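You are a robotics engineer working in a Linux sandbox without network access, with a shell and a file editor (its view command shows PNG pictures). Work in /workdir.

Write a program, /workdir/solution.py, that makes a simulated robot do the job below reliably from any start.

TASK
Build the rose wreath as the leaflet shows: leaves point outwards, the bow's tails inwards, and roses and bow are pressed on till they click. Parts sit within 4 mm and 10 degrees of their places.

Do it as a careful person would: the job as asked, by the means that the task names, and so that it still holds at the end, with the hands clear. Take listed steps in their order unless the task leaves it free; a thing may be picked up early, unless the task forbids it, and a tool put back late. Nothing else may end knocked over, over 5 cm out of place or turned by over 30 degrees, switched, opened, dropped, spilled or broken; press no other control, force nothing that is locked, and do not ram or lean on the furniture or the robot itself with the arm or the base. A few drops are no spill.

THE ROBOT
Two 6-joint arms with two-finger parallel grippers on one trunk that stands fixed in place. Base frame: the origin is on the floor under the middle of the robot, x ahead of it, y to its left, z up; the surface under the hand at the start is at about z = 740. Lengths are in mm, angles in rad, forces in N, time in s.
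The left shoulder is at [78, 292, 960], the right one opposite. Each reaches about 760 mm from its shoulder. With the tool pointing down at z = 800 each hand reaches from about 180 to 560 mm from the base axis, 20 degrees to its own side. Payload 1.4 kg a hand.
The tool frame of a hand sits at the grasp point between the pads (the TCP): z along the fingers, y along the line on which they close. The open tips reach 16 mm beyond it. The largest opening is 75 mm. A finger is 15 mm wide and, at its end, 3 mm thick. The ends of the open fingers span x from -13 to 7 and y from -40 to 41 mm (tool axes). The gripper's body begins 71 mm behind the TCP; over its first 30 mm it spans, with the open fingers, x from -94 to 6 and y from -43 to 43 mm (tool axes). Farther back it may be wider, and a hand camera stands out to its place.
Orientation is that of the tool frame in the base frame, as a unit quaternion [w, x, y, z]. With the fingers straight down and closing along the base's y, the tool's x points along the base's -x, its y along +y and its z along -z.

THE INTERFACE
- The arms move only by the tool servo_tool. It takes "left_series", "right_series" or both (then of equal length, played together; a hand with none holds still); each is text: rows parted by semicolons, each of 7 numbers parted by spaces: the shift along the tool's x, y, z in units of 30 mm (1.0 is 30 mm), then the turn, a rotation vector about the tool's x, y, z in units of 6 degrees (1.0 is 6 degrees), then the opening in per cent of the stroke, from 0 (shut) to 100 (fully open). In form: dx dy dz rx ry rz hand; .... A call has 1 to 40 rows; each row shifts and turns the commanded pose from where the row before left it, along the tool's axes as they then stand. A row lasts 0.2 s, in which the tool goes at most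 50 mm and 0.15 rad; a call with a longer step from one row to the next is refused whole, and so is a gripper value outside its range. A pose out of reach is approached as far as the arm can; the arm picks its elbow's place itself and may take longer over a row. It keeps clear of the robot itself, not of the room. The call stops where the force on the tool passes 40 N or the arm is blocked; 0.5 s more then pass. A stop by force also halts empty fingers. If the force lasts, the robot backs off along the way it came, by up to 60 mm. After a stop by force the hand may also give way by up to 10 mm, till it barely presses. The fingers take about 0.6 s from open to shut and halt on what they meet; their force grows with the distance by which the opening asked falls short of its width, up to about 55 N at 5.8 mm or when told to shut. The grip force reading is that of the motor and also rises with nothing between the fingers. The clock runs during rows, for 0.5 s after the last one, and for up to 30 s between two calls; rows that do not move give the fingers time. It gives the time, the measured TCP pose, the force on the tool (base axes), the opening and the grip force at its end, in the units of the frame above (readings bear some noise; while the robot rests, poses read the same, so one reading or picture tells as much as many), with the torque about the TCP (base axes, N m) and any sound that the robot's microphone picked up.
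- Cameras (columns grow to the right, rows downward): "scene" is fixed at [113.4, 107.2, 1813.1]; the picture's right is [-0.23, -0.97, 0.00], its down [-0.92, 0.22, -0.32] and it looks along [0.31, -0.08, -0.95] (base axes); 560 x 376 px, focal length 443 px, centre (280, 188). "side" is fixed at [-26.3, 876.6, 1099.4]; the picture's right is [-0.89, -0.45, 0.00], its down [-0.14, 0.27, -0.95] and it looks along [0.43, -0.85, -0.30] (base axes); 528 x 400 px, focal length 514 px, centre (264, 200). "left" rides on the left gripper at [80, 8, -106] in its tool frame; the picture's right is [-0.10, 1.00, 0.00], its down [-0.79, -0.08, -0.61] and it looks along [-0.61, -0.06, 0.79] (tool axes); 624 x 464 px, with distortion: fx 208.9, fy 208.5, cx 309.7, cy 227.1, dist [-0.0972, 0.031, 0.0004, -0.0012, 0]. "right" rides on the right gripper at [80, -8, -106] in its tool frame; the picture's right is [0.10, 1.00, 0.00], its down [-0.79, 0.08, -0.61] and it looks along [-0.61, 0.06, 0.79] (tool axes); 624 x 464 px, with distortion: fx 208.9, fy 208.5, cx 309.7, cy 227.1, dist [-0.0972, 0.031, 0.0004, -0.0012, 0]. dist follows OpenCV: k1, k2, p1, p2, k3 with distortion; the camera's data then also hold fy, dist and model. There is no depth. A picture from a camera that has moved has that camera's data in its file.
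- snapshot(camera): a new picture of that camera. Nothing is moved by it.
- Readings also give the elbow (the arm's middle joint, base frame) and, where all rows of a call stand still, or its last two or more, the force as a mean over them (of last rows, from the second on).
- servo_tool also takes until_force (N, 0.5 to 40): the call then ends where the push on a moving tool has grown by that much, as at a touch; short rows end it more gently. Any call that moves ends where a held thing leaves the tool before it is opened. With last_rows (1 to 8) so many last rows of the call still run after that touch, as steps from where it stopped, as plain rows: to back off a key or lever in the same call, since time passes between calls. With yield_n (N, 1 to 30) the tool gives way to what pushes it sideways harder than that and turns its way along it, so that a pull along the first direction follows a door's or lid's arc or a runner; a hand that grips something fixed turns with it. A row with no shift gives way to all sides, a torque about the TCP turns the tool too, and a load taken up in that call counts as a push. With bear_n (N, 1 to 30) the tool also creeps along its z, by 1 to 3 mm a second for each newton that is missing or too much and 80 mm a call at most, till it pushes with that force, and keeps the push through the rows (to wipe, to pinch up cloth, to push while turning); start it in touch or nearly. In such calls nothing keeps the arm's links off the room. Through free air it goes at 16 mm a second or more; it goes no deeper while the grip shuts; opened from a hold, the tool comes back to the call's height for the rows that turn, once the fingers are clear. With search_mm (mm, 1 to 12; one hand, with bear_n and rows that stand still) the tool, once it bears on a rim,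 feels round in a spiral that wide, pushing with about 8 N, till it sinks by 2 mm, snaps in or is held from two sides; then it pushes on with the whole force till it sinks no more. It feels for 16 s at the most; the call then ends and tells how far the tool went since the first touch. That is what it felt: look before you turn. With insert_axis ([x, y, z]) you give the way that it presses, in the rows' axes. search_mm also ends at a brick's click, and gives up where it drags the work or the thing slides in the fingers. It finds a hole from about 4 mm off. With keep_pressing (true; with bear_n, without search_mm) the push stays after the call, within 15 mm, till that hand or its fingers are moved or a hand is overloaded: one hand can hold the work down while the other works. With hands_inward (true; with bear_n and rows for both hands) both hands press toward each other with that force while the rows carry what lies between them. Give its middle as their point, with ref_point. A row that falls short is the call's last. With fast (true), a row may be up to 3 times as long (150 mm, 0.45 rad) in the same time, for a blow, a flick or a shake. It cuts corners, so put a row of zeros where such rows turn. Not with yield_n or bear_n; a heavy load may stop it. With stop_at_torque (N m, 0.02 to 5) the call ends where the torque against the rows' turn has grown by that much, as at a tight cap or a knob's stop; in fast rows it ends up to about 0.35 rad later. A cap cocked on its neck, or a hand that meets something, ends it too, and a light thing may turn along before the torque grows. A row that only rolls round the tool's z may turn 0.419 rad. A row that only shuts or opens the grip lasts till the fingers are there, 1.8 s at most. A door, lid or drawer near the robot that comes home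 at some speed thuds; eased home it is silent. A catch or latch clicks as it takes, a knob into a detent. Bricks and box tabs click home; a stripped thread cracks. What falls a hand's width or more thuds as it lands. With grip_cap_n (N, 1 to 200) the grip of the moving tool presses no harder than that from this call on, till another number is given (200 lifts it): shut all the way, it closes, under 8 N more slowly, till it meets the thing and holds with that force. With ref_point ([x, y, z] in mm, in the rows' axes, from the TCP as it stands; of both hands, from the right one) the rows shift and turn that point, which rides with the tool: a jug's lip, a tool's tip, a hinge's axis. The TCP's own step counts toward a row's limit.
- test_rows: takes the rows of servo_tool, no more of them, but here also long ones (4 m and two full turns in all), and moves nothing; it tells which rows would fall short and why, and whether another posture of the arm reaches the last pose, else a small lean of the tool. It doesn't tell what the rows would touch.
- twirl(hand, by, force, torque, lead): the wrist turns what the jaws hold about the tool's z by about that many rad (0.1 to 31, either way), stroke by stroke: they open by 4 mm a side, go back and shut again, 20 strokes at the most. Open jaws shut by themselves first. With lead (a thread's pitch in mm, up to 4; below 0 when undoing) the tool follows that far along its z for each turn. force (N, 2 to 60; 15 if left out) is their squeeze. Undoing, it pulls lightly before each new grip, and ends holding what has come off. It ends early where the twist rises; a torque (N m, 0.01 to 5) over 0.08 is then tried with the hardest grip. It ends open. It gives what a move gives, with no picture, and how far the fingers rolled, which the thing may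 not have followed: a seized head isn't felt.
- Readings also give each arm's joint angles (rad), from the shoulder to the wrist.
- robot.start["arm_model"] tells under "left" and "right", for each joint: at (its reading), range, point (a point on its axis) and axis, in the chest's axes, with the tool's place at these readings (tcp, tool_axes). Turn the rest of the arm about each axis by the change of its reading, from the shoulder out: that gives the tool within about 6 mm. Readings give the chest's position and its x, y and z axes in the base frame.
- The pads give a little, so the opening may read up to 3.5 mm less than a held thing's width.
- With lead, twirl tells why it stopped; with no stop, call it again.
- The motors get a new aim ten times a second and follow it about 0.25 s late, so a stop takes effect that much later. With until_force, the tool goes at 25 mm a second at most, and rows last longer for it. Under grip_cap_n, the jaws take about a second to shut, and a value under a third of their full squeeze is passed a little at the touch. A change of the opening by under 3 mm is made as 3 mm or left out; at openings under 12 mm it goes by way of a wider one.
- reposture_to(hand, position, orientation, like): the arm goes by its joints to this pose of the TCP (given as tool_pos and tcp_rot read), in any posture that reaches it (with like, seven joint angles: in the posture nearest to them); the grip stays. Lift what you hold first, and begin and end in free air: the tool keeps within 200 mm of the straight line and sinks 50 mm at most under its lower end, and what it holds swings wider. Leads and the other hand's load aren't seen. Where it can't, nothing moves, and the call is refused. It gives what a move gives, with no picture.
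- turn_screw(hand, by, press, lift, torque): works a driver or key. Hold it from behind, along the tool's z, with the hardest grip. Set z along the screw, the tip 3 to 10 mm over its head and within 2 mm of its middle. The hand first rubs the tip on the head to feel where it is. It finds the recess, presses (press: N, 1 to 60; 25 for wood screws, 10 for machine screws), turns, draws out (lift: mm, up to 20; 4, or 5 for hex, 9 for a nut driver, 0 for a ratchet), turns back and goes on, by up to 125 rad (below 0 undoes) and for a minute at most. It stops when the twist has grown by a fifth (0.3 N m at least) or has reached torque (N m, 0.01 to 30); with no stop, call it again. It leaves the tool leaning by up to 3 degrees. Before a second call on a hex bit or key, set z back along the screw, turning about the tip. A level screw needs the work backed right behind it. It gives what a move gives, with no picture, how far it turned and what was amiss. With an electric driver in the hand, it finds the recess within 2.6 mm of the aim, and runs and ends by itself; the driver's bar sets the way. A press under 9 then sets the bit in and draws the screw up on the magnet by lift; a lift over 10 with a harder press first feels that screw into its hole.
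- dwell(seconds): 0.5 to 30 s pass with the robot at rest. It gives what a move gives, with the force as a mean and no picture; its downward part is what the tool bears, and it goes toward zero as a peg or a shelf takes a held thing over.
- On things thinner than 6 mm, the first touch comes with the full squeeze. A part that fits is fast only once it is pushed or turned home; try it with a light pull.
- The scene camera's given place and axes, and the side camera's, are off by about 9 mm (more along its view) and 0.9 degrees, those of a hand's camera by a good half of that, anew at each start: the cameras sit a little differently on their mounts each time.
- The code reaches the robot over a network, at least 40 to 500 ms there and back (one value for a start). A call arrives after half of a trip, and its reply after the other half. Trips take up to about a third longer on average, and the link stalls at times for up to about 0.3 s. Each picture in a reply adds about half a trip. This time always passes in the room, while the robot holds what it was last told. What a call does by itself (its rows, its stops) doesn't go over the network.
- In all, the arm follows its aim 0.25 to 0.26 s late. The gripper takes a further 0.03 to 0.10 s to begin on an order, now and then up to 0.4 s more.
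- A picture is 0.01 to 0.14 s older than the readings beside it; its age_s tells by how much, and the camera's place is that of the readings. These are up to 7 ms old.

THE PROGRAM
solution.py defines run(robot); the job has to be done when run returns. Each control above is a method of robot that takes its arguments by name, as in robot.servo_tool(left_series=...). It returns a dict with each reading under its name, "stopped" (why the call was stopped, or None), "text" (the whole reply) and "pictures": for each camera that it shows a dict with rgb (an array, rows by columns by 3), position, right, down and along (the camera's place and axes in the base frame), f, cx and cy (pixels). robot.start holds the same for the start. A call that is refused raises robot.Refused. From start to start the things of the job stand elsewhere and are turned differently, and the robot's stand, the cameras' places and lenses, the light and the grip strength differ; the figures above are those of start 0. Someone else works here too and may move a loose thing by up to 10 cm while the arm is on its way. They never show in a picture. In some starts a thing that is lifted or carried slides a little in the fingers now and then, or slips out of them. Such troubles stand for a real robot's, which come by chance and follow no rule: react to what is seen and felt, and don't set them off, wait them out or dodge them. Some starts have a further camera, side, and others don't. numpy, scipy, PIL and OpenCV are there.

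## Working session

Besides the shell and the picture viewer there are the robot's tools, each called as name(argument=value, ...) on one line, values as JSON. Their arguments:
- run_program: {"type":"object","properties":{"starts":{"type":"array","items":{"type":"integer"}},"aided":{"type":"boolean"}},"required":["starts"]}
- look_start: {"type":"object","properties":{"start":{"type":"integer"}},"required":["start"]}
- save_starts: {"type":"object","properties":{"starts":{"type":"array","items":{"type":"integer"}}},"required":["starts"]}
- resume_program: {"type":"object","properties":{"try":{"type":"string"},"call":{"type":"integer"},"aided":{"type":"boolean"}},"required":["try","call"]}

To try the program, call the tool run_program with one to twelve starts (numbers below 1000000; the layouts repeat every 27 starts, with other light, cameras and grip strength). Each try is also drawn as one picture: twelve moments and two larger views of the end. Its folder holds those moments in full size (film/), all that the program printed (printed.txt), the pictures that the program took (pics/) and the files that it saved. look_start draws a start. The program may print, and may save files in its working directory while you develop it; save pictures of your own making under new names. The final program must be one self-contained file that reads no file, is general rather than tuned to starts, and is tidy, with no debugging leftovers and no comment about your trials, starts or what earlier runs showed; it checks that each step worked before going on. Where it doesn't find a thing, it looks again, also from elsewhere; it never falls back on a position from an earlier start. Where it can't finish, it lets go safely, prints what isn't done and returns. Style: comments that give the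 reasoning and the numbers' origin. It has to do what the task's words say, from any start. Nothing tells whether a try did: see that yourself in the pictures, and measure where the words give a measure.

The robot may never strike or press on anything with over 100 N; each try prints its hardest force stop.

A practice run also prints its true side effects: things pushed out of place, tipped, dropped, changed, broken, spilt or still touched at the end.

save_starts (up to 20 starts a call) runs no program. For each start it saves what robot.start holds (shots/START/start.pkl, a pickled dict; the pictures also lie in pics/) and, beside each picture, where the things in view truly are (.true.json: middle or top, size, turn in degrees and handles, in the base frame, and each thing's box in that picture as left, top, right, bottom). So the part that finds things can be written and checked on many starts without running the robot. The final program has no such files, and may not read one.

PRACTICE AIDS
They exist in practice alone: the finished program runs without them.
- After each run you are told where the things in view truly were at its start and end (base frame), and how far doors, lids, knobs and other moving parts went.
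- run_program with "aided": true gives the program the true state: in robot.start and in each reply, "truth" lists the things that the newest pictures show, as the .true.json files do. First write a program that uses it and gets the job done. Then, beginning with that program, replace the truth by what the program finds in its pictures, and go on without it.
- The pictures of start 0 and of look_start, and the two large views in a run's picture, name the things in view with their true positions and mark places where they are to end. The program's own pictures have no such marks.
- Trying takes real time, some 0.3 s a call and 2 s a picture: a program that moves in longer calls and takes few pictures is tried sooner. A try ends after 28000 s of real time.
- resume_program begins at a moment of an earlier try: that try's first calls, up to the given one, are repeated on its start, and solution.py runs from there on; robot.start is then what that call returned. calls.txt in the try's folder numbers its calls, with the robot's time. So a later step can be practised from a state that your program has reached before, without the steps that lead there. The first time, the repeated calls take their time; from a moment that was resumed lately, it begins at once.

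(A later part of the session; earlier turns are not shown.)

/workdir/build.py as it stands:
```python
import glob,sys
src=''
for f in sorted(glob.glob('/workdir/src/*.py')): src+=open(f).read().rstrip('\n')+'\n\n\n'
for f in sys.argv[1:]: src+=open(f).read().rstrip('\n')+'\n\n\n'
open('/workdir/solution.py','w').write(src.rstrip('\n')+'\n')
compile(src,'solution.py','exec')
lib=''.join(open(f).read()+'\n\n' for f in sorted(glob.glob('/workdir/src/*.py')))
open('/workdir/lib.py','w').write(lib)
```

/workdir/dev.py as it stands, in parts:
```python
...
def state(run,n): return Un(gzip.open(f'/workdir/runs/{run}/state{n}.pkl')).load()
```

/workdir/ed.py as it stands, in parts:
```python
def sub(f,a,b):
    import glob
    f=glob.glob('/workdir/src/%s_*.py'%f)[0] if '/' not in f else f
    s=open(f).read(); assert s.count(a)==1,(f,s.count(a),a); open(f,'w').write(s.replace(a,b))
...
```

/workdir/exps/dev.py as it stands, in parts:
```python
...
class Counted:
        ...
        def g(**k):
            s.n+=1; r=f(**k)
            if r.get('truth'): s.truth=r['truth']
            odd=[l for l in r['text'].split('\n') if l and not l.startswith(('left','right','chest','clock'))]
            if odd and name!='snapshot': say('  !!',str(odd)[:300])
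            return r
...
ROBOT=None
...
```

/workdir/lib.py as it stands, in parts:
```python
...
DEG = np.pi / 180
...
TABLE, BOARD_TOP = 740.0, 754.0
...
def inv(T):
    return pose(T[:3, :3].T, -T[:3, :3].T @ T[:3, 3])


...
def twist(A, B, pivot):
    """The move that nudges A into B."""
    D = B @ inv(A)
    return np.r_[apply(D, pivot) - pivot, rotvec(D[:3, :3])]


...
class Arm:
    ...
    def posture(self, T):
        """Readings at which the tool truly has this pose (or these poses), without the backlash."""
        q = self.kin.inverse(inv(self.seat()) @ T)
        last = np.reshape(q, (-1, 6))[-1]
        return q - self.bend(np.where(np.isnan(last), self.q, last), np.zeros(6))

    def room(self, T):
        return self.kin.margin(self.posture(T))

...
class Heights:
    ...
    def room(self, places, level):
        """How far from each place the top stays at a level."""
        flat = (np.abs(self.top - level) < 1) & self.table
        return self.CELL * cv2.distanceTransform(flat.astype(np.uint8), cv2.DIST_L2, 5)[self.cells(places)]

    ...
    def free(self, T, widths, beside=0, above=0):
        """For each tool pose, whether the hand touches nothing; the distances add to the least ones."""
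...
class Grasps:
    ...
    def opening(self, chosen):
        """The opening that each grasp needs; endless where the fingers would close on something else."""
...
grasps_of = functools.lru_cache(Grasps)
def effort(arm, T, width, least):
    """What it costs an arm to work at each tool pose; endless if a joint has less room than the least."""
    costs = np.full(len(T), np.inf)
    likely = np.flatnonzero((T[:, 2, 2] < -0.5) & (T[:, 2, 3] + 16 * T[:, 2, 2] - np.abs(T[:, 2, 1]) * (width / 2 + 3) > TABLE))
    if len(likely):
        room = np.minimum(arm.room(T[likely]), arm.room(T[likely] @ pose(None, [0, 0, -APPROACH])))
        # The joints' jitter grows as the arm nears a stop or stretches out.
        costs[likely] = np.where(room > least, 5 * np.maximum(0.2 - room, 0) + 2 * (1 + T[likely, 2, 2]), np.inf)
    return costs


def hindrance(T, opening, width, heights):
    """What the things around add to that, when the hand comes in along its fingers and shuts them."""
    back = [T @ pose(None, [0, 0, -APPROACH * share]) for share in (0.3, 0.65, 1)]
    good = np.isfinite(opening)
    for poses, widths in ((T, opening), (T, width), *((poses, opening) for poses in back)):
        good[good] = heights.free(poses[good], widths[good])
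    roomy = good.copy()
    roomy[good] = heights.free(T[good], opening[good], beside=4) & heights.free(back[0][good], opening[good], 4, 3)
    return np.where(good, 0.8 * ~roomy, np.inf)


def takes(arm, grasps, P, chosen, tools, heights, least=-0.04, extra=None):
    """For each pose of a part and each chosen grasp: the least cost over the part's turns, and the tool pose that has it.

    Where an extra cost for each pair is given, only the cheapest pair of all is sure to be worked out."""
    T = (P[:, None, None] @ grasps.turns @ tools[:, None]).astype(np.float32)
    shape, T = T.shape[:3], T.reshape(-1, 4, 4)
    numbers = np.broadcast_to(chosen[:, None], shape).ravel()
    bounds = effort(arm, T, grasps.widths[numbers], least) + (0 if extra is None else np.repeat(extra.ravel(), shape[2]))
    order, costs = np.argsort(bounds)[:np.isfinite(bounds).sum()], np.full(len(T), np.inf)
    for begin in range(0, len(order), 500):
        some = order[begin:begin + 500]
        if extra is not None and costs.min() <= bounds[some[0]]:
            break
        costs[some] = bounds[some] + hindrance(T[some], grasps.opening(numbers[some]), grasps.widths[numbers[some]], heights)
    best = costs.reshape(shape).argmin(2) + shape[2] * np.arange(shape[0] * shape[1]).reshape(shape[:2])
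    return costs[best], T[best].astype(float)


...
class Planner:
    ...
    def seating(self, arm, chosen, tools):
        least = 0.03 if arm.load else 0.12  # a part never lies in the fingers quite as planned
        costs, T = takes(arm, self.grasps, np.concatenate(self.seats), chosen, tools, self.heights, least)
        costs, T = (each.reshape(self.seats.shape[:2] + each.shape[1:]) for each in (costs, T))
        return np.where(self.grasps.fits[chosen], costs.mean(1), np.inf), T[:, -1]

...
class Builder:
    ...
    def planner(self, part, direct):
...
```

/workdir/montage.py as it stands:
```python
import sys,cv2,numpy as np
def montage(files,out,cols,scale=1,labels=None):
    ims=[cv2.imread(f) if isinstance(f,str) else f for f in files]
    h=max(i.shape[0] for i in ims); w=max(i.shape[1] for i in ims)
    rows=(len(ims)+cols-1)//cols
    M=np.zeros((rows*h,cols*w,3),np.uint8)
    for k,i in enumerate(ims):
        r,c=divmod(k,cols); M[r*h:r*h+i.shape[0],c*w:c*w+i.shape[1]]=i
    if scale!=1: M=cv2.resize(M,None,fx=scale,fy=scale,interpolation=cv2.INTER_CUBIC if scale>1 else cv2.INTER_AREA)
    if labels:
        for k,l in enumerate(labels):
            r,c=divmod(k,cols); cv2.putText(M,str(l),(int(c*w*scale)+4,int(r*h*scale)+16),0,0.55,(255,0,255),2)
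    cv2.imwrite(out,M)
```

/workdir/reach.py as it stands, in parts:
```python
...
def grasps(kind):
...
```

```bash
cd /workdir && cat src/k_build.py; cat exps/dev.py exps/x.py; cat log.sh ed.py
```

```text
# ---------------------------------------------------------------- the job

class Builder:
    """Always works on the leaflet's first unfinished step, one move at a time, from what is known just then."""

    def __init__(self, robot):
        self.bench = Bench(robot)
        self.wreath = Wreath(self.bench)
        self.part = self.origin = None  # the part last handled, and the tool's pose where it was picked up
        self.obstacle = None  # a part that keeps the fingers from another one
        self.mishaps = 0  # with the part that is now in the fingers

    def loose_parts(self):
        return [part for part in self.bench.parts if not part.seat]

    def in_the_way(self, part):
        radius = WREATH_RADIUS if self.wreath.arcs else PLACE_RADIUS
        return part is self.obstacle or distances(part, self.wreath.frame[None, :2, 3])[0] < radius and part.setbacks < 4

    # ---- planning

    def ways(self, part, heights):
        """All the ways to fit a part: the seat, a leaf's low side, and the poses to go through."""
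        seats = [seat for seat in self.wreath.seats if seat.kind == part.kind and not seat.part]
        step = next(seats for seats in self.wreath.steps.values() if any(seat.kind == part.kind and not seat.part for seat in seats))
        places = [(seat, self.wreath.place(seat)) for seat in seats if seat in step]
        if part.kind == "looped":  # any heading will do at which the loop lies on the table
            turned = np.array([places[0][1] @ pose(rot_z(angle * DEG)) for angle in range(0, 360, 15)])
            return [(seats[0], 0, [T]) for T in turned[self.bench.ground.clears(turned, part.shape.sparse, 14, -1)]]
        if part.kind == "leaf":
            tab = pose(None, [0, 0, -TAB])
            return [(seat, side, [T @ pose(leaf_tilt(side)) @ inv(tab), T]) for seat, T in places for side in (-1, 1)]
        return [(seat, 0, [T]) for seat, T in places]

    def planner(self, part, direct):
        bench, middle = self.bench, self.wreath.frame[:3, 3]
        heights, boards = bench.heights(part), bench.calibration.boards
        reserved = Heights(heights.top.copy(), heights.table)
        cv2.circle(reserved.top, [int(i) for i in reserved.cells(middle)[::-1]], round((PLACE_RADIUS + 6) / Heights.CELL), TABLE + 50, -1)
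        # Parts are put down on, between or just behind the boards, where nothing else is kept.
        places = grid(boards[:, 0].mean() + np.arange(-130, 231, 12), np.arange(boards[1, 1] - 110, boards[0, 1] + 110, 12))
        room = np.maximum(reserved.room(places, TABLE), reserved.room(places, BOARD_TOP))
        size = np.ptp(part.shape.sparse[:, :2], axis=0).max() / 2
        costs = np.where(room > min(size + 4, 40), ramp(room, size + 35, size) + np.linalg.norm(places - middle[:2], axis=1) / 400, np.inf)
        if part is self.obstacle:
            costs[np.linalg.norm(places - part.middle[:2], axis=1) < 100] = np.inf
        spots = []
        while len(spots) < 14 and np.isfinite(costs.min()):
            spots.append([*places[costs.argmin()], costs.min()])
            costs[np.linalg.norm(places - spots[-1][:2], axis=1) < 65] = np.inf
        ways = self.ways(part, heights)
        return ways, Planner(bench.arms, part, np.array([way[2] for way in ways]), direct, heights, reserved, np.reshape(spots, (-1, 3)))

    # ---- taking and leaving

    def pick(self, arm, part, grasp, T):
        bench, grasps = self.bench, grasps_of(part.kind)
        arm.opening = grasps.needs[grasp] / 0.75
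        bench.travel(arm, T @ pose(None, [0, 0, -APPROACH]))
        guess = Guess(part.shape, part.T, loose(1.2, 0.012), [bench.snap(arm).behind(bench.around(part.middle, part))])
        fit([guess], FINE)
        say("    before", twist(part.T, guess.T, part.middle)[:3], guess.met.round(), guess.shown.round())  #DEV
        mark(guess.views, "before", (part.kind, guess.T))  #DEV
        if guess.share < 0.35 and guess.shown.sum() > 40:
            raise Trouble("the %s has been moved" % NAMES[part.kind])
        T = self.origin = guess.T @ inv(part.T) @ T
        arm.go(T @ pose(None, [0, 0, -APPROACH / 2]), 2.5, step=10)
        arm.go(T, 1.5, step=6)
        arm.grip(0)
        say("    width", arm.width, grasps.widths[grasp], (inv(T) @ arm.tool)[:3, 3])  #DEV
        arm.load, arm.hold, arm.grasp, self.mishaps = part, inv(grasps.held[grasp].astype(float)), grasp, 0
        if abs(arm.width + 1 - grasps.widths[grasp]) < 5:  # the pads give a little
            arm.go(bench.raised(arm, arm.tool, arm.tool[2, 3] + 30), step=8)
            guess = held_pose(arm, [bench.snap(arm)], loose(2, 0.06))
            if guess.share > 0.35 or guess.shown.sum() < 40:
                arm.hold = inv(arm.tool) @ guess.T
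                return
            arm.go(shifted(T, UP), step=6)
        part.failed.add((arm.side, grasps.grip[grasp]))
        self.release(arm)
        raise Trouble("the %s was not gripped well" % NAMES[part.kind])

    def release(self, arm):
        part = arm.load
        part.T = arm.tool @ arm.hold
        arm.grip(max(grasps_of(part.kind).needs[arm.grasp], arm.width + 10))
        arm.load = None
        arm.go(arm.tool @ pose(None, [0, 0, -APPROACH]), step=8)

    def put_down(self, arm, T):
        self.bench.travel(arm, self.bench.raised(arm, T, T[2, 3] + 20))
        arm.go(shifted(T, 5 * UP), 2.5, step=8)
        arm.go(T, step=3, touching=True)
        self.release(arm)

    def fetch(self, kind, seats):
        """Choose a part, one that is in the way if there is any, look at it closely and pick it up."""
        wreath, parts = self.wreath, self.loose_parts()
        parts = [part for part in parts if part.kind != kind and self.in_the_way(part)] or [part for part in parts if part.kind == kind]
        if not parts:
            self.part = None
            self.bench.hunt()
            if any(part.kind == kind for part in self.loose_parts()):
                return
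            raise Trouble("no %s is found" % NAMES[kind])
        # The farthest part goes first, while there are the most seats to choose from.
        part = self.part = min(parts, key=lambda part: (part is not self.obstacle, part.setbacks // 2, part is not self.part, not self.in_the_way(part),
                                                        -np.linalg.norm(part.middle - wreath.frame[:3, 3])))
        say("FETCH", part.kind, part.middle, "tilt %.0f" % (np.arccos(min(part.T[2, 2], 1)) / DEG))  #DEV
        near = [seat for seat in seats if seat.kind == part.kind and kind in ("plain", "leaf")
                and np.linalg.norm(apply(wreath.place(seat), part.shape.middle) - part.middle) < 40]
        self.bench.inspect(part, [wreath.place(seat) for seat in near])
        for seat in near:  # after a mishap it may be in its place all the same
            if wreath.holds(seat, part.T):
                return wreath.fill(seat, part)
        cost, arm, grasp, T = self.planner(part, part.kind == kind and part is not self.obstacle)[1].plan()
        if arm is None:
            near = [each for each in self.loose_parts() if each is not part and distances(each, part.middle[None, :2])[0] < 110]
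            self.obstacle = min(near, key=lambda each: distances(each, part.middle[None, :2])[0] + 30 * each.setbacks, default=None)
            raise Trouble("no grasp for the %s" % NAMES[part.kind])
        say("  plan %.1f" % cost, arm.side, "grip", grasps_of(part.kind).grip[grasp], "cost %.1f" % grasps_of(part.kind).costs[grasp], "lean %.0f" % (np.arccos(-T[2, 2]) / DEG), "room %.2f" % arm.room(T), "at", part.middle)  #DEV
        self.pick(arm, part, grasp, T)

    def bring(self, arm, kind):
        """Fit the held part if it is due and can be fitted as it is held; else put it down where it can be taken better."""
        part, wreath = arm.load, self.wreath
        ways, planner = self.planner(part, part.kind == kind and part is not self.obstacle and not self.mishaps)
        cost, _, T, number = planner.deliver(arm, np.array([arm.grasp]), inv(arm.hold)[None], np.zeros(1))
        say("  BRING %.1f" % cost, "seat", None if number is None else (ways[number][0].quarter, ways[number][1]), *([] if T is None else [T[:3, 3], "lean %.0f" % (np.arccos(-T[2, 2]) / DEG), "room %.2f" % arm.room(T)]))  #DEV
        if not np.isfinite(cost) or self.mishaps > 2:
            self.put_down(arm, shifted(self.origin, UP))
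            raise Trouble("no place for the %s" % NAMES[part.kind])
        if number is None:
            self.obstacle, part.setbacks = None, part.setbacks + 0.5
            return self.put_down(arm, T)
        seat, side, _ = ways[number]
        fitting = Fitting(wreath, arm, seat)
        if kind == "looped":
            wreath.site = T @ arm.hold
            self.put_down(arm, T)
            self.bench.inspect(part)
        else:
            part.failed.add((arm.side, grasps_of(kind).grip[arm.grasp]))  # only matters if it has to be taken again
            if kind == "plain":
                fitting.join_arc()
            elif kind == "leaf":
                fitting.plant_leaf(side)
            else:
                fitting.press_on(T @ arm.hold)
            self.release(arm)
            part.T = wreath.measure(fitting.views(), part, part.T, loose(2, 0.06), ROUGH)[0].T
        clicked = kind not in ARCS + ("leaf",)
        if not wreath.holds(seat, part.T) and not clicked:
            raise Trouble("the %s does not sit in its place" % NAMES[kind])
        wreath.fill(seat, part)

    # ---- the whole

    def review(self):
        """Look the finished wreath over; a leaf that is no longer in its place is planted again."""
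        wreath = self.wreath
        for quarter, arc in wreath.arcs.items():
            views = self.bench.close_views(arc.middle)
            for seat in wreath.seats:
                if seat.quarter == quarter and seat.part:
                    guess, _ = wreath.measure(views, seat.part, seat.part.T, loose(2, 0.06), ROUGH)
                    if guess.share < 0.3 or not wreath.holds(seat, guess.T) and seat.kind != "looped":
                        print("In doubt: the %s on quarter %d." % (NAMES[seat.kind], quarter))
                        if seat.kind == "leaf":
                            wreath.empty(seat)

    def recover(self):
        """Open a hand that has lost its part; that part is looked for below it."""
        for arm in self.bench.arms:
            if arm.dropped and arm.load:
                part, T = arm.load, arm.tool @ arm.hold
                part.T = resting(part.shape, T[None, :3, :3], apply(T, part.shape.middle)[None, :2], self.bench.ground)[0]
                arm.load = None
                arm.grip(min(grasps_of(part.kind).needs[arm.grasp], 75))
                self.bench.inspect(part)
            arm.dropped = False

    def advance(self):
        """Make one move; tells whether there is more to do."""
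        wreath = self.wreath
        self.recover()
        if not wreath.undone():
            self.review()
            return bool(wreath.undone())
        seats = [seat for seat in wreath.steps[wreath.undone()[0]] if not seat.part]
        holding = [arm for arm in self.bench.arms if arm.load]
        if holding:
            self.bring(holding[0], seats[0].kind)
        else:
            if not wreath.arcs:
                wreath.choose_site()
            self.fetch(seats[0].kind, seats)
        return True

    def survey(self):
        self.bench.recount(self.bench.calibrate())
        for _ in range(2):
            if self.bench.missing():
                self.bench.hunt()

    def build(self):
        setbacks = 0
        while setbacks < 40 and not (self.part and self.part.setbacks > 10):
            checkpoint(self)  #DEV
            try:
                if not self.advance():
                    return
            except Trouble as trouble:
                print("Setback:", trouble)
                say("SETBACK", trouble)  #DEV
                setbacks, self.mishaps = setbacks + (1 if self.part else 10), self.mishaps + 1
                if self.part:
                    self.part.setbacks += 1

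    def finish(self):
        """Let go of any part where it came from, and take both hands away."""
        for arm in self.bench.arms:
            with contextlib.suppress(Trouble):
                if arm.load:
                    self.put_down(arm, shifted(self.origin, UP))
        for arm in self.bench.arms:
            with contextlib.suppress(Trouble):
                self.bench.park(arm)
        print("Not done: " + ", ".join(self.wreath.undone()) + "." if self.wreath.undone() else "The wreath is built.")


def run(robot):
    builder = Builder(robot)
    try:
        builder.survey()
        builder.build()
    except (Trouble, robot.Refused) as trouble:
        print("Stopped:", trouble)
    builder.finish()
import pickle,time,os,json,traceback,resource
np.set_printoptions(precision=1,suppress=True,linewidth=250)
class Counted:
    def __init__(s,r,n=0): s.r,s.n,s.start,s.Refused,s.truth=r,n,r.start,r.Refused,r.start.get('truth')
    def __getattr__(s,name):
        f=getattr(s.r,name)
        def g(**k):
            s.n+=1; r=f(**k)
            if r.get('truth'): s.truth=r['truth']
            odd=[l for l in r['text'].split('\n') if l and not l.startswith(('left','right','chest','clock'))]
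            if odd and name!='snapshot': say('  !!',str(odd)[:300])
            return r
        return g
ROBOT=None
def say(*a):
    with open('log.txt','a') as f: print('%4d'%ROBOT.n,*a,file=f)
def note(b,view,reply): view.picture['call']=ROBOT.n; view.picture['cam']=view.arm.side
def mark(views,tag,*items):
    with open('marks.pkl','ab') as f:
        for v in views:
            if 'call' in v.picture: pickle.dump(dict(call=v.picture['call'],cam=v.picture['cam'],T=v.T,tag=tag,items=[i for i in items if i[0]]),f)
class Pk(pickle.Pickler):
    def persistent_id(s,o):
        if o is ROBOT: return 'robot'
        if isinstance(o,Shape): return 'S'+next(k for k in SHAPES if SHAPES[k] is o)
        if isinstance(o,type) and o.__module__==__name__: return 'C'+o.__name__
class Un(pickle.Unpickler):
    def persistent_load(s,p): return ROBOT if p=='robot' else SHAPES[p[1:]] if p[0]=='S' else globals()[p[1:]]
def checkpoint(b):
    import gzip
    b.bench.ground.grown={}
    with gzip.open('state%d.pkl'%ROBOT.n,'wb',1) as f: Pk(f).dump(b)
    say('--- cpu %.0f real %.0f mem %d'%(time.process_time(),time.time()-T0,resource.getrusage(0).ru_maxrss/1024))
def restore(path):
    import gzip
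    b=Un(gzip.open(path,'rb')).load()
    for a in b.bench.arms:
        if a.load: grasps_of(a.load.kind).opening(np.array([a.grasp]))
    return b
T0=time.time(); RESUME=None; STOP=None
def run(robot):
    global ROBOT
    cv2.setNumThreads(1)
    ROBOT=Counted(robot,RESUME[1] if RESUME else 0)
    try:
        if RESUME: b=restore('/workdir/runs/%s/state%d.pkl'%RESUME)
        else: b=Builder(ROBOT); b.survey(); say('missing',b.bench.missing())
        if STOP:
            adv=Builder.advance; Builder.advance=lambda s:not STOP(s) and adv(s)
        b.build(); checkpoint(b)
        if not STOP: b.finish()
    except Exception: print(traceback.format_exc()[-300:]); say(traceback.format_exc())
STOP=lambda b:len(b.wreath.arcs)==4 or ROBOT.n>700
# log.sh RUN [grep -E pattern] : log without the routine lines
grep -v -E "^ *[0-9]+ +(find|--- cpu|measure|holds|before|width|held 0|settle)" /workdir/runs/$1/log.txt | grep -E "${2:-.}" | cut -c1-${3:-170} | sed -E 's/  +/ /g'
def sub(f,a,b):
    import glob
    f=glob.glob('/workdir/src/%s_*.py'%f)[0] if '/' not in f else f
    s=open(f).read(); assert s.count(a)==1,(f,s.count(a),a); open(f,'w').write(s.replace(a,b))
def swap(f,start,end,new):
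    import glob
    f=glob.glob('/workdir/src/%s_*.py'%f)[0]
    s=open(f).read(); assert s.count(start)==1,(f,start); a=s.index(start); b=s.index(end,a+1) if end else len(s); open(f,'w').write(s[:a]+new+s[b:])
```

```bash
cd /workdir && ls runs/036_start0/*.pkl | tr '\n' ' ' && ./log.sh 036_start0 | tail -50 && cat seen.py | head -60
```

```text
runs/036_start0/marks.pkl runs/036_start0/state127.pkl runs/036_start0/state142.pkl runs/036_start0/state149.pkl runs/036_start0/state156.pkl runs/036_start0/state174.pkl runs/036_start0/state190.pkl runs/036_start0/state203.pkl runs/036_start0/state216.pkl runs/036_start0/state229.pkl runs/036_start0/state248.pkl runs/036_start0/state272.pkl runs/036_start0/state296.pkl runs/036_start0/state322.pkl runs/036_start0/state344.pkl runs/036_start0/state457.pkl runs/036_start0/state461.pkl  127 missing []
 127 FETCH orange [332.7 72.1 755.7] tilt 1
 133 plan 3.7 left grip 0 cost 0.0 lean 2 room 0.40 at [331.9 72.5 753.9]
 142 BRING 3.7 seat None [362.2 341.7 778.9] lean 2 room 0.51
 149 FETCH looped [575.1 92.7 749.8] tilt 1
 153 plan 1.1 left grip 2 cost 0.8 lean 23 room 0.21 at [573.6 92.6 750.6]
 156 SETBACK the looped arc has been moved
 156 FETCH looped [573.6 92.6 750.6] tilt 0
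 174 SETBACK the looped arc is not where it was
 174 FETCH looped [520.1 65.1 750.5] tilt 1
 178 plan 0.9 left grip 1 cost 0.6 lean 0 room 0.17 at [519. 65.5 750.5]
 190 BRING 0.0 seat (0, 0) [466.7 53.5 757.3] lean 1 room 0.26
 203 FETCH plain [360.1 465.2 765.4] tilt 0
 207 plan 0.1 left grip 0 cost 0.1 lean 0 room 0.63 at [361.1 465.1 765.2]
 216 BRING 11.9 seat None [610.3 162.5 767.7] lean 19 room 0.26
 229 FETCH plain [606.4 161.7 764.1] tilt 19
 233 plan 2.0 left grip 4 cost 1.2 lean 38 room 0.29 at [607. 162.3 751.1]
 248 BRING 0.4 seat (1, 0) [345.6 142.6 758.7] lean 38 room 0.74
 254 witness (np.float64(1.0781275553885021), np.float64(0.0), np.float64(214.99999999999997), array([ 0.2, -0.8, 0.6])) own [-1. -0.2 0.3]
 264 arc over -1 [-0.4 0.4 -0. ] [ 0.2 1. 15.6]
 267 arc down [0.3 0.5 5. ] [ 0.7 -0. 1.9]
 272 FETCH plain [450.6 400.5 765.2] tilt 0
 283 plan 0.1 left grip 0 cost 0.1 lean 0 room 0.50 at [450.7 400.3 765.1]
 296 BRING 0.0 seat (3, 0) [389.5 -5.5 757.1] lean 0 room 0.30
 302 witness (np.float64(1.9145940388168776), np.float64(0.0), np.float64(390.00000000000017), array([ 0.3, -0.8, 0.5])) own [-0.7 -0.1 0.7]
 314 arc over 1 [-0.4 -0.4 0. ] [ 0.1 -0.8 15.8]
 317 arc down [-0.8 1. 6.2] [-0.2 0.3 1.3]
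 322 FETCH plain [584. 306.9 756.6] tilt 10
 333 plan 2.2 left grip 2 cost 1.1 lean 17 room 0.08 at [584.6 305.8 757.3]
 344 BRING 0.2 seat (2, 0) [315. 53.8 763.2] lean 21 room 0.33
 347 witness None own [-0.1 0.1 1. ]
 363 arc over -1 [-0.3 -0.4 -0. ] [-0.8 0.2 15.5]
 365 arc down [ 2. -0.8 12.4] [ 2.1 1.5 21.6] [ 0.1 -1.1 3.8]
 382 arc over -1 [-0.3 -0.4 -0. ] [-0.1 0.3 15.6]
 384 arc down [ 1.9 -1. 12.4] [-0.1 -1.5 20.4] [ 0.7 -0.8 2.9]
 394 arc over -1 [-0.8 0. 0. ] [ 1.2 0.3 15.7]
 396 arc down [ 4.1 -0.9 13.9] [-0.7 -3.6 21.7] [-1.1 0.4 4. ]
 404 arc over -1 [-0.3 -1.2 0. ] [-0.6 1.2 16.2]
 406 arc down [ 4.6 -0. 13.8] [ 0.7 -3.9 20.8] [ 1.1 -2.2 4.2]
 414 arc over -1 [0.3 0.5 0. ] [ 0.8 -0.3 15.9]
 416 arc down [ 2. -1.2 12.6] [-1.6 -1.6 20.9] [ 0.2 -0.7 2.9]
 428 arc over -1 [-1.5 -0.6 0. ] [ 0.7 1.2 16.2]
 430 arc down [ 4.5 0.1 13.9] [-0.4 -4. 22.1] [ 0.1 -0.4 3.6]
 434 arc over -1 [ 0.8 -1.1 0. ] [-1. -0.6 16.4]
 436 arc down [0.1 0.7 7.4] [ 0.6 -1.1 16.6] [ 0.5 -0.1 1.6]
 451 arc over 1 [-0.7 1.8 0. ] [-0.5 -1.9 15.8]
 453 arc down [-0.1 -0.5 8.3] [-1.7 -2.4 9.2] [-3.9 5.4 1.1]
 457 SETBACK the plain arc does not sit in its place
 457 FETCH plain [318.5 78.6 756.8] tilt 1
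import sys,os
from dev import *
def marks(run):
    out=[]
    with open(f'/workdir/runs/{run}/marks.pkl','rb') as f:
        while True:
            try: out.append(pickle.load(f))
            except EOFError: return out
def picture(run,call,cam=None):
    snaps=[int(l.split()[0]) for l in open(f'/workdir/runs/{run}/calls.txt') if 'snapshot' in l]
    files=sorted(glob.glob(f'/workdir/runs/{run}/pics/*.png'),key=lambda f:int(os.path.basename(f).split('_')[0]))
    base=files[snaps.index(call)-len(snaps)][:-4]; assert cam is None or base.endswith(cam),base
    p=json.load(open(base+'.json')); p['rgb']=cv2.imread(base+'.png')[...,::-1].copy(); return p
def overlay(v,items,X,size,W=310):
    im,f=zoom(v.picture,X,size,W,v.T,True); im=gamma(im,.7)
    for sh,T in items:
        c=sh.outline(v,T)[0]
        if len(c):
            for u in f(apply(T,sh.marks[c])): cv2.circle(im,tuple((u*16).astype(int)),9,(255,0,255),-1,cv2.LINE_AA,4)
    return im
if __name__=='__main__':
    # seen.py run size(0=auto) calls(a-b,c,...) [cols] [focus x,y,z]: zoomed overlays of marked pictures
    run=sys.argv[1]; size=float(sys.argv[2]); cols=int(sys.argv[4]) if len(sys.argv)>4 else 4; ims=[]
    spans=[[int(x) for x in s.split('-')] for s in sys.argv[3].split(',')]
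    for l in marks(run):
        if not l['items'] or not any(s[0]<=l['call']<=s[-1] for s in spans): continue
        v=View(picture(run,l['call'],l['cam']),l['T']); k,T=l['items'][0]
        im=overlay(v,[(SHAPES[k],T) for k,T in l['items']],apply(T,eval(sys.argv[5]) if len(sys.argv)>5 else SHAPES[k].middle),size or (190 if k in('plain','looped') else 90),1400//cols); cv2.putText(im,'%d %s %s'%(l['call'],l['cam'][0],l['tag']),(4,16),0,.5,(0,255,255),1); ims.append(im)
    montage(ims[:24],'/workdir/tmp/seen.png',cols)
```

```bash
cd /workdir && export OMP_NUM_THREADS=1 && cat dev.py | head -60; cat > tmp/i1.py <<'E'
from seen import *
b=state('036_start0',216)
arm=b.bench.arms[0]; part=arm.load; g=grasps_of(part.kind)
print(arm.grasp,g.fits[arm.grasp],g.needs[arm.grasp], twist(inv(g.held[arm.grasp].astype(float)),arm.hold,np.zeros(3)))
ways,pl=b.planner(part,True)
for w in ways:
    for hold in (arm.hold,inv(g.held[arm.grasp].astype(float))):
        T=(w[2][0]@inv(hold))[None]
        print(w[0].quarter,T[0,:3,3],arm.room(T),arm.posture(T)/DEG,effort(arm,T,34.6,0.03),hindrance(T,g.opening(np.array([arm.grasp])),np.array([34.6]),pl.heights))
print(arm.kin.low/DEG,arm.kin.high/DEG)
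print(pl.spots)
E
python3 tmp/i1.py 2>&1 | tail -30
```

```text
from lib import *
import pickle,glob,json
from montage import montage
from plot import panel
np.set_printoptions(precision=2,suppress=True,linewidth=200)
def load(run):
    return pickle.load(open(f'/workdir/runs/{run}/data.pkl','rb'))
def bgr(rgb): return np.ascontiguousarray(rgb[...,::-1])
def KD(p): return np.array([[p['f'],0,p['cx']],[0,p.get('fy',p['f']),p['cy']],[0,0,1]]),np.array(p.get('dist',[0]*5),float)
def camT(p):
    return pose(Rotation.from_matrix(np.array([p['right'],p['down'],p['along']]).T).as_matrix(),p['position'])
def proj(p,X,T=None):
    T=camT(p) if T is None else T
    return cv2.projectPoints(apply(inv(T),np.reshape(X,(-1,3))),np.zeros(3),np.zeros(3),*KD(p))[0].reshape(-1,2)
def zoom(p,X,size,W=400,T=None,ret=False):
    "virtual upright view centred on X, size mm across"
    T=camT(p) if T is None else T
    d=np.array(X)-T[:3,3]; D=np.linalg.norm(d); z=d/D
    up=UP if abs(z[2])<0.97 else T[:3,1]
    x=unit(np.cross(z,up)); y=np.cross(z,x)
    R=np.array([x,y,z])@T[:3,:3]; F=W*D/size
    K2=np.array([[F,0,W/2],[0,F,W/2],[0,0,1]])
    m1,m2=cv2.initUndistortRectifyMap(*KD(p),R,K2,(W,W),cv2.CV_32FC1)
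    im=cv2.remap(bgr(p['rgb']),m1,m2,cv2.INTER_CUBIC)
    if ret: return im,lambda P:(lambda c:c[:,:2]/c[:,2:]*F+W/2)((np.reshape(P,(-1,3))-T[:3,3])@np.array([x,y,z]).T)
    return im
def box_dir(p,box,T=None):
    T=camT(p) if T is None else T
    u=cv2.undistortPoints(np.array([[[(box[0]+box[2])/2,(box[1]+box[3])/2]]],float),*KD(p)).ravel()
    return T[:3,:3]@unit(np.r_[u,1])
def gamma(im,g=0.6): return (255*(im/255.)**g).astype(np.uint8)
import gzip,lib
class Un(pickle.Unpickler):
    def persistent_load(s,p): return None if p=='robot' else SHAPES[p[1:]] if p[0]=='S' else getattr(lib,p[1:])
def state(run,n): return Un(gzip.open(f'/workdir/runs/{run}/state{n}.pkl')).load()
1297 True -1.0 [-0.91 -0.28 -1.45 -0.02 -0.01  0.05]
1 [390.72 155.71 756.06] [-0.55] [[  27.77   30.87  121.2    25.51   89.75 -149.42]] [inf] [inf]
1 [389.78 155.92 757.5 ] [-0.62] [[  26.93   30.23  121.74   25.58   88.77 -153.32]] [inf] [0.]
3 [388.74  -5.29 756.06] [0.31] [[38.8  59.23 66.72 51.32 87.43 41.62]] [inf] [inf]
3 [389.67  -5.5  757.5 ] [0.3] [[39.29 59.88 64.96 52.65 88.39 39.04]] [0.] [0.]
[-148.  -88.    2.  -88.    2. -118.] [173. 118. 175.  88. 178. 118.]
[[ 650.21 -197.77    1.09]
 [ 650.21  438.23    1.29]
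 [ 602.21  162.23    1.37]
 [ 614.21   90.23    1.42]
 [ 650.21  510.23    1.44]
 [ 578.21   30.23    1.48]
 [ 530.21  210.23    1.49]
 [ 494.21  -89.77    1.49]
 [ 338.21 -113.77    1.49]
 [ 650.21   30.23    1.66]
 [ 506.21  330.23    1.7 ]
 [ 434.21 -209.77    1.72]
 [ 602.21 -125.77    1.73]
 [ 506.21 -221.77    1.8 ]]
```

```bash
cd /workdir && export OMP_NUM_THREADS=1 && python3 - <<'E'
from ed import *
sub('g','''(width / 2 + 3) > TABLE))''','''(width / 2 + 3) > TABLE - 3))''')
sub('g','''def hindrance(T, opening, width, heights):
    """What the things around add to that, when the hand comes in along its fingers and shuts them."""''','''def hindrance(T, opening, width, heights, give):
    """What the things around add to that, when the hand comes in along its fingers and shuts them; give is taken off the margins."""''')
sub('g','''heights.free(poses[good], widths[good])''','''heights.free(poses[good], widths[good], -give, -1.5 * give)''')
sub('g','''heights.free(T[good], opening[good], beside=4) &''','''heights.free(T[good], opening[good], 4, 1.5) &''')
sub('g','''        costs[some] = bounds[some] + hindrance(T[some], grasps.opening(numbers[some]), grasps.widths[numbers[some]], heights)''','''        # A part never lies in the fingers quite as planned, which is what the margins were for.
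        costs[some] = bounds[some] + hindrance(T[some], grasps.opening(numbers[some]), grasps.widths[numbers[some]], heights, 2 if arm.load else 0)''')
sub('g','''least = 0.03 if arm.load else 0.12  # a part never lies in the fingers quite as planned
        costs, T = takes(arm, self.grasps, np.concatenate(self.seats), chosen, tools, self.heights, least)''','''costs, T = takes(arm, self.grasps, np.concatenate(self.seats), chosen, tools, self.heights, 0.03 if arm.load else 0.12)''')
sub('k','def ways(self, part, heights):','def ways(self, part):')
sub('k','ways = self.ways(part, heights)','ways = self.ways(part)')
E
cat > exps/x.py <<'E'
RESUME=('036_start0',461)
STOP=lambda b:ROBOT.n>800
E
python3 build.py exps/dev.py exps/x.py; grep -E "^ *45[3-9]|^ *46" runs/036_start0/log.txt | cut -c1-250
```

```text
  46   find None [395 750] heat 0.62 quality 0.00 close [(0.66, 'w', 2), (0.34, 'w', 41), (0.28, 'w', 167), (0.32, 'w', 138), (0.38, 'w', 91)]
 453     measure [-0.   0.   0.1 -0.2  0.  -0. ] [327.] [368.] ring 0.82 [-0.6  0.6 -0.1] [-1.2  0.2 -0.2] [-0.1  0.1 -0.1]
 453    arc down [-0.1 -0.5  8.3] [-1.7 -2.4  9.2] [-3.9  5.4  1.1]
 457     measure [ 2.1 -0.3 -3.4 -1.4 -0.1  0.5] [298.] [386.] ring 0.85 [ 1.6 -0.3  0.9] [ 1.  -0.7  0.7] [1.7 0.4 0.8]
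 457     holds plain 2 [-0.5  0.2  5. ] [ 1.1 -0.4  1.3]
 457 SETBACK the plain arc does not sit in its place
 457 --- cpu 73 real 449 mem 637
 457 FETCH plain [318.5  78.6 756.8] tilt 1
 461     holds plain 2 [ 0.   0.2 -1. ] [0.1 0.5 1.4]
 461 --- cpu 75 real 453 mem 637
 461 --- cpu 75 real 453 mem 637
```

resume_program(try="036_start0", call=461, aided=true)

```text
start 0: the program ran to its end; ended at 1365 s after 358 calls; force stops 0; side effects: none; picture: runs/037_start0/film.png
truly, at the start (base frame, mm): looped wreath arc middle [584.0, 93.0, 751.0], turned -84.0 degrees; plain wreath arc middle [593.0, 306.0, 757.0], turned -77.0 degrees; plain wreath arc middle [460.0, 399.0, 765.0], turned -90.0 degrees; plain wreath arc middle [370.0, 463.0, 765.0], turned -108.0 degrees; leaf sprig middle [457.0, 239.0, 742.0], turned 67.0 degrees; leaf sprig middle [477.0, -160.0, 759.0], turned 0.0 degrees; leaf sprig middle [280.0, -104.0, 749.0], turned 7.0 degrees; leaf sprig middle [616.0, -58.0, 742.0], turned 74.0 degrees; leaf sprig middle [603.0, -300.0, 742.0], turned -58.0 degrees; wreath rose middle [343.0, 71.0, 756.0], turned -41.0 degrees; wreath rose middle [365.0, -329.0, 756.0], turned 51.0 degrees; wreath rose middle [402.0, -160.0, 770.0], turned -90.0 degrees; wreath rose middle [354.0, -253.0, 770.0], turned -13.0 degrees; wreath rose middle [266.0, -32.0, 756.0], turned 49.0 degrees; wreath rose middle [267.0, -286.0, 756.0], turned 55.0 degrees; satin bow middle [298.0, 231.0, 754.0], turned -148.0 degrees
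truly, at the end (base frame, mm): looped wreath arc middle [491.0, 78.0, 751.0], turned -97.0 degrees; plain wreath arc middle [338.0, 103.0, 751.0], turned 83.0 degrees; plain wreath arc middle [396.0, 22.0, 751.0], turned 171.0 degrees; plain wreath arc middle [417.0, 161.0, 751.0], turned -9.0 degrees; leaf sprig middle [508.0, 129.0, 759.0], turned 21.0 degrees; leaf sprig middle [477.0, -160.0, 759.0], turned 0.0 degrees; leaf sprig middle [280.0, -104.0, 749.0], turned 7.0 degrees; leaf sprig middle [616.0, -58.0, 742.0], turned 74.0 degrees; leaf sprig middle [577.0, 221.0, 742.0], turned 151.0 degrees; wreath rose middle [370.0, 341.0, 770.0], turned 11.0 degrees; wreath rose middle [365.0, -329.0, 756.0], turned 51.0 degrees; wreath rose middle [402.0, -160.0, 770.0], turned -90.0 degrees; wreath rose middle [354.0, -253.0, 770.0], turned -13.0 degrees; wreath rose middle [266.0, -32.0, 756.0], turned 49.0 degrees; wreath rose middle [267.0, -286.0, 756.0], turned 55.0 degrees; satin bow middle [298.0, 231.0, 754.0], turned -148.0 degrees
Setback: the leaf was not gripped well
Setback: the leaf does not go into its slot
```

```bash
cd /workdir && ./log.sh 037_start0 . 200; grep "cpu" runs/037_start0/log.txt | tail -1
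```

```text
 461 FETCH leaf [ 593.6 -298.4 740.5] tilt 33
 474 plan 3.6 right grip 0 cost 2.1 lean 11 room 0.04 at [ 593.6 -299.3 741.5]
 497 SETBACK the leaf was not gripped well
 497 FETCH leaf [ 604.7 -297.1 751.4] tilt 35
 501 plan 6.8 right grip 0 cost 0.2 lean 27 room 0.24 at [ 598.1 -295.9 742.3]
 512 held 29 [-0.5 0. -0.8 -0.8 0. 1.1] [102.] [207.]
 512 BRING 4.8 seat None [492.1 -84.7 775.8] lean 25 room 0.25
 522 FETCH leaf [494.9 -88.9 755.4] tilt 34
 527 plan 0.7 left grip 0 cost 0.2 lean 33 room 0.31 at [495. -88.5 755.3]
 540 BRING 0.1 seat (2, 1) [276.6 75.6 781.6] lean 2 room 0.74
 546 witness (np.float64(1.4157121351086186), np.float64(0.0), np.float64(264.99999999999994), array([ 0.1, -0.9, 0.5])) own [-0.3 0.3 0.9]
 568 leaf over [2.5 3.4 1.1]
 572 leaf in [-1.2 -2.8 -0.2] [ 1.2 -0.7 4. ]
 584 leaf over [2.3 4. 0.9]
 588 leaf in [-1.1 -0.6 -0.1] [0.7 0.6 3. ]
 604 leaf over [1.6 4.7 3.3]
 608 leaf in [ 0. -1.6 0. ] [-0.1 0.3 3. ]
 622 leaf over [2.5 3. 1.8]
 626 leaf in [-0.4 -2.2 0.2] [ 1.8 -0.2 3.7]
 634 leaf over [3. 4.7 1.5]
 638 leaf in [ 0.6 -0.5 -0.2] [0.7 0.3 2.2]
 651 leaf over [1.5 3.4 1.8]
 655 leaf in [-0.1 -1.4 0.2] [1.2 0.6 3. ]
 664 leaf over [3.8 2.9 1.2]
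 668 leaf in [-0.1 -1.2 0.5] [ 1.9 -0.1 3.3]
 686 leaf over [3.2 4.7 1.3]
 690 leaf in [-2.6 -1.3 0.6] [ 1.9 -0.1 4. ]
 703 leaf over [1.8 2.1 1.6]
 707 leaf in [-1.6 -3.2 0.6] [0.8 0.4 3.3]
 718 leaf over [4.7 4.2 1.2]
 722 leaf in [ 0.7 0.1 -0.1] [0.5 0.3 2.7]
 723 SETBACK the leaf does not go into its slot
 723 BRING 5.4 seat None [554.8 230.4 759.5] lean 35 room 0.58
 734 FETCH leaf [447.3 239.6 741.3] tilt 34
 745 plan 0.7 left grip 0 cost 0.2 lean 10 room 0.53 at [448.4 241.4 739.7]
 758 BRING 0.4 seat (0, 1) [497.8 132. 780. ] lean 22 room 0.48
 764 witness (np.float64(2.5896299427314626), np.float64(0.0), np.float64(389.99999999999994), array([ 0.3, -0.9, 0.3])) own [-0.7 -0.5 0.5]
 782 leaf over [3.3 3.8 2.4]
 786 leaf in [ 0.5 -4.8 -0.4] [-2. 0.5 3.2]
 807 leaf over [1. 6.7 0.2]
 811 leaf in [ 1.1 1.4 -2.3] [-0.4 -0.5 2.2]
 814 leaf upright [ 0.5 0.8 -9.4] [ 5.5 -3.3 -1.4]
 819 --- cpu 25 real 570 mem 289
```

```bash
cd /workdir && export OMP_NUM_THREADS=1 && grep -E "^ *(5[4-9][0-9]|60[0-9]) " runs/037_start0/log.txt | cut -c1-200 | sed -E 's/  +/ /g'; python3 seen.py 037_start0 45 556-590 4 "(0,0,-5)"
```

```text
 540 held 0 [-0.4 0.6 -0.2 2.2 0.1 -1.7] [143.] [155.]
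 540 --- cpu 11 real 326 mem 149
 540 BRING 0.1 seat (2, 1) [276.6 75.6 781.6] lean 2 room 0.74
 546 witness (np.float64(1.4157121351086186), np.float64(0.0), np.float64(264.99999999999994), array([ 0.1, -0.9, 0.5])) own [-0.3 0.3 0.9]
 548 measure [-0.1 0. 0.5 -0. -0.1 -0.4] [ 0. 55.] [24. 57.] ring 0.76 [ 1. 2.4 -1.3] [ 1.5 1.8 -1.2] [ 0.7 2.1 -1.1] [ 1. 1.7 -0. ]
 555 settle [ 2. 0. 4. 1. -0. 5.] [ 14. -20. 17. -7. -7. 17.] [ 4.5 -0.4 -1.7]
 556 settle [ 1. 1. -7. 2. -0. 5.] [ 14. -14. 7. -4. -6. 7.] [ 4.5 -0.4 -1.8]
 557 settle [ 1. 0. -8. 2. 1. 6.] [ 14. 13. -14. 8. -5. 10.] [-1.1 1.1 -0.1]
 558 settle [-0. 0. -4. 3. -1. 4.] [ 13. 14. -17. 12. -7. 12.] [-2.8 1.9 -0. ]
 561 measure [-0. 0. 0.1 -0.1 0. 0.1] [ 0. 65.] [14. 68.] ring 0.73 [-1.5 0.9 -0.2] [-1.5 0.7 -0.2] [-1.5 0.7 -0.2] [-1.6 0.5 -0.2]
 568 leaf over [2.5 3.4 1.1]
 572 measure [-0. 0. 0. -0.1 -0.1 0. ] [ 0. 43.] [16. 46.] ring 0.71 [1.7 1. 0.1] [2.3 1.8 0.1] [1.2 1.8 0.2] [1.9 2.5 0.2]
 572 leaf in [-1.2 -2.8 -0.2] [ 1.2 -0.7 4. ]
 579 measure [0. 0. 0.1 0. 0.1 0. ] [ 0. 73.] [15. 77.] ring 0.71 [-0.4 -0.6 0.3] [-0.2 -0.5 0.3] [-0.6 -0.6 0.3] [-0.5 -0.4 0.3]
 584 leaf over [2.3 4. 0.9]
 588 measure [-0.1 0. 0. -0. -0.2 0. ] [ 0. 43.] [15. 46.] ring 0.73 [ 1.8 1.1 -0.2] [ 2.6 2.1 -0.2] [ 1.1 2.2 -0.2] [ 2. 3. -0.2]
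 588 leaf in [-1.1 -0.6 -0.1] [0.7 0.6 3. ]
 594 measure [ 0. 0. 0.1 -0. 0.1 0. ] [ 0. 68.] [15. 71.] ring 0.72 [-0.2 -0.5 0.2] [0.4 0. 0.2] [-0.8 -0. 0.2] [-0.2 0.5 0.2]
 600 settle [ 0. -3. 0. -2. 2. 3.] [ 6. -13. 9. -8. 7. -4.] [ 1.9 -0.8 -1.5]
 601 settle [ 0. -3. -0. -0. 1. 2.] [ 5. -15. 9. -9. 6. 5.] [ 2.9 -0.9 -1.5]
 602 settle [ 0. -2. -1. -0. 1. 2.] [ 5. -20. 9. -8. 6. 5.] [ 3.2 -0.7 -1.7]
 603 settle [ 0. -2. -1. -1. 1. 2.] [ 5. -21. 9. -9. 6. 5.] [ 2.2 -0.7 -2.4]
 604 leaf over [1.6 4.7 3.3]
 608 measure [-0. 0. 0. -0.1 -0. 0.1] [ 0. 51.] [16. 53.] ring 0.72 [2. 0.3 0. ] [3. 1.5 0. ] [ 1.1 1.6 -0. ] [2.2 2.5 0. ]
 608 leaf in [ 0. -1.6 0. ] [-0.1 0.3 3. ]
```

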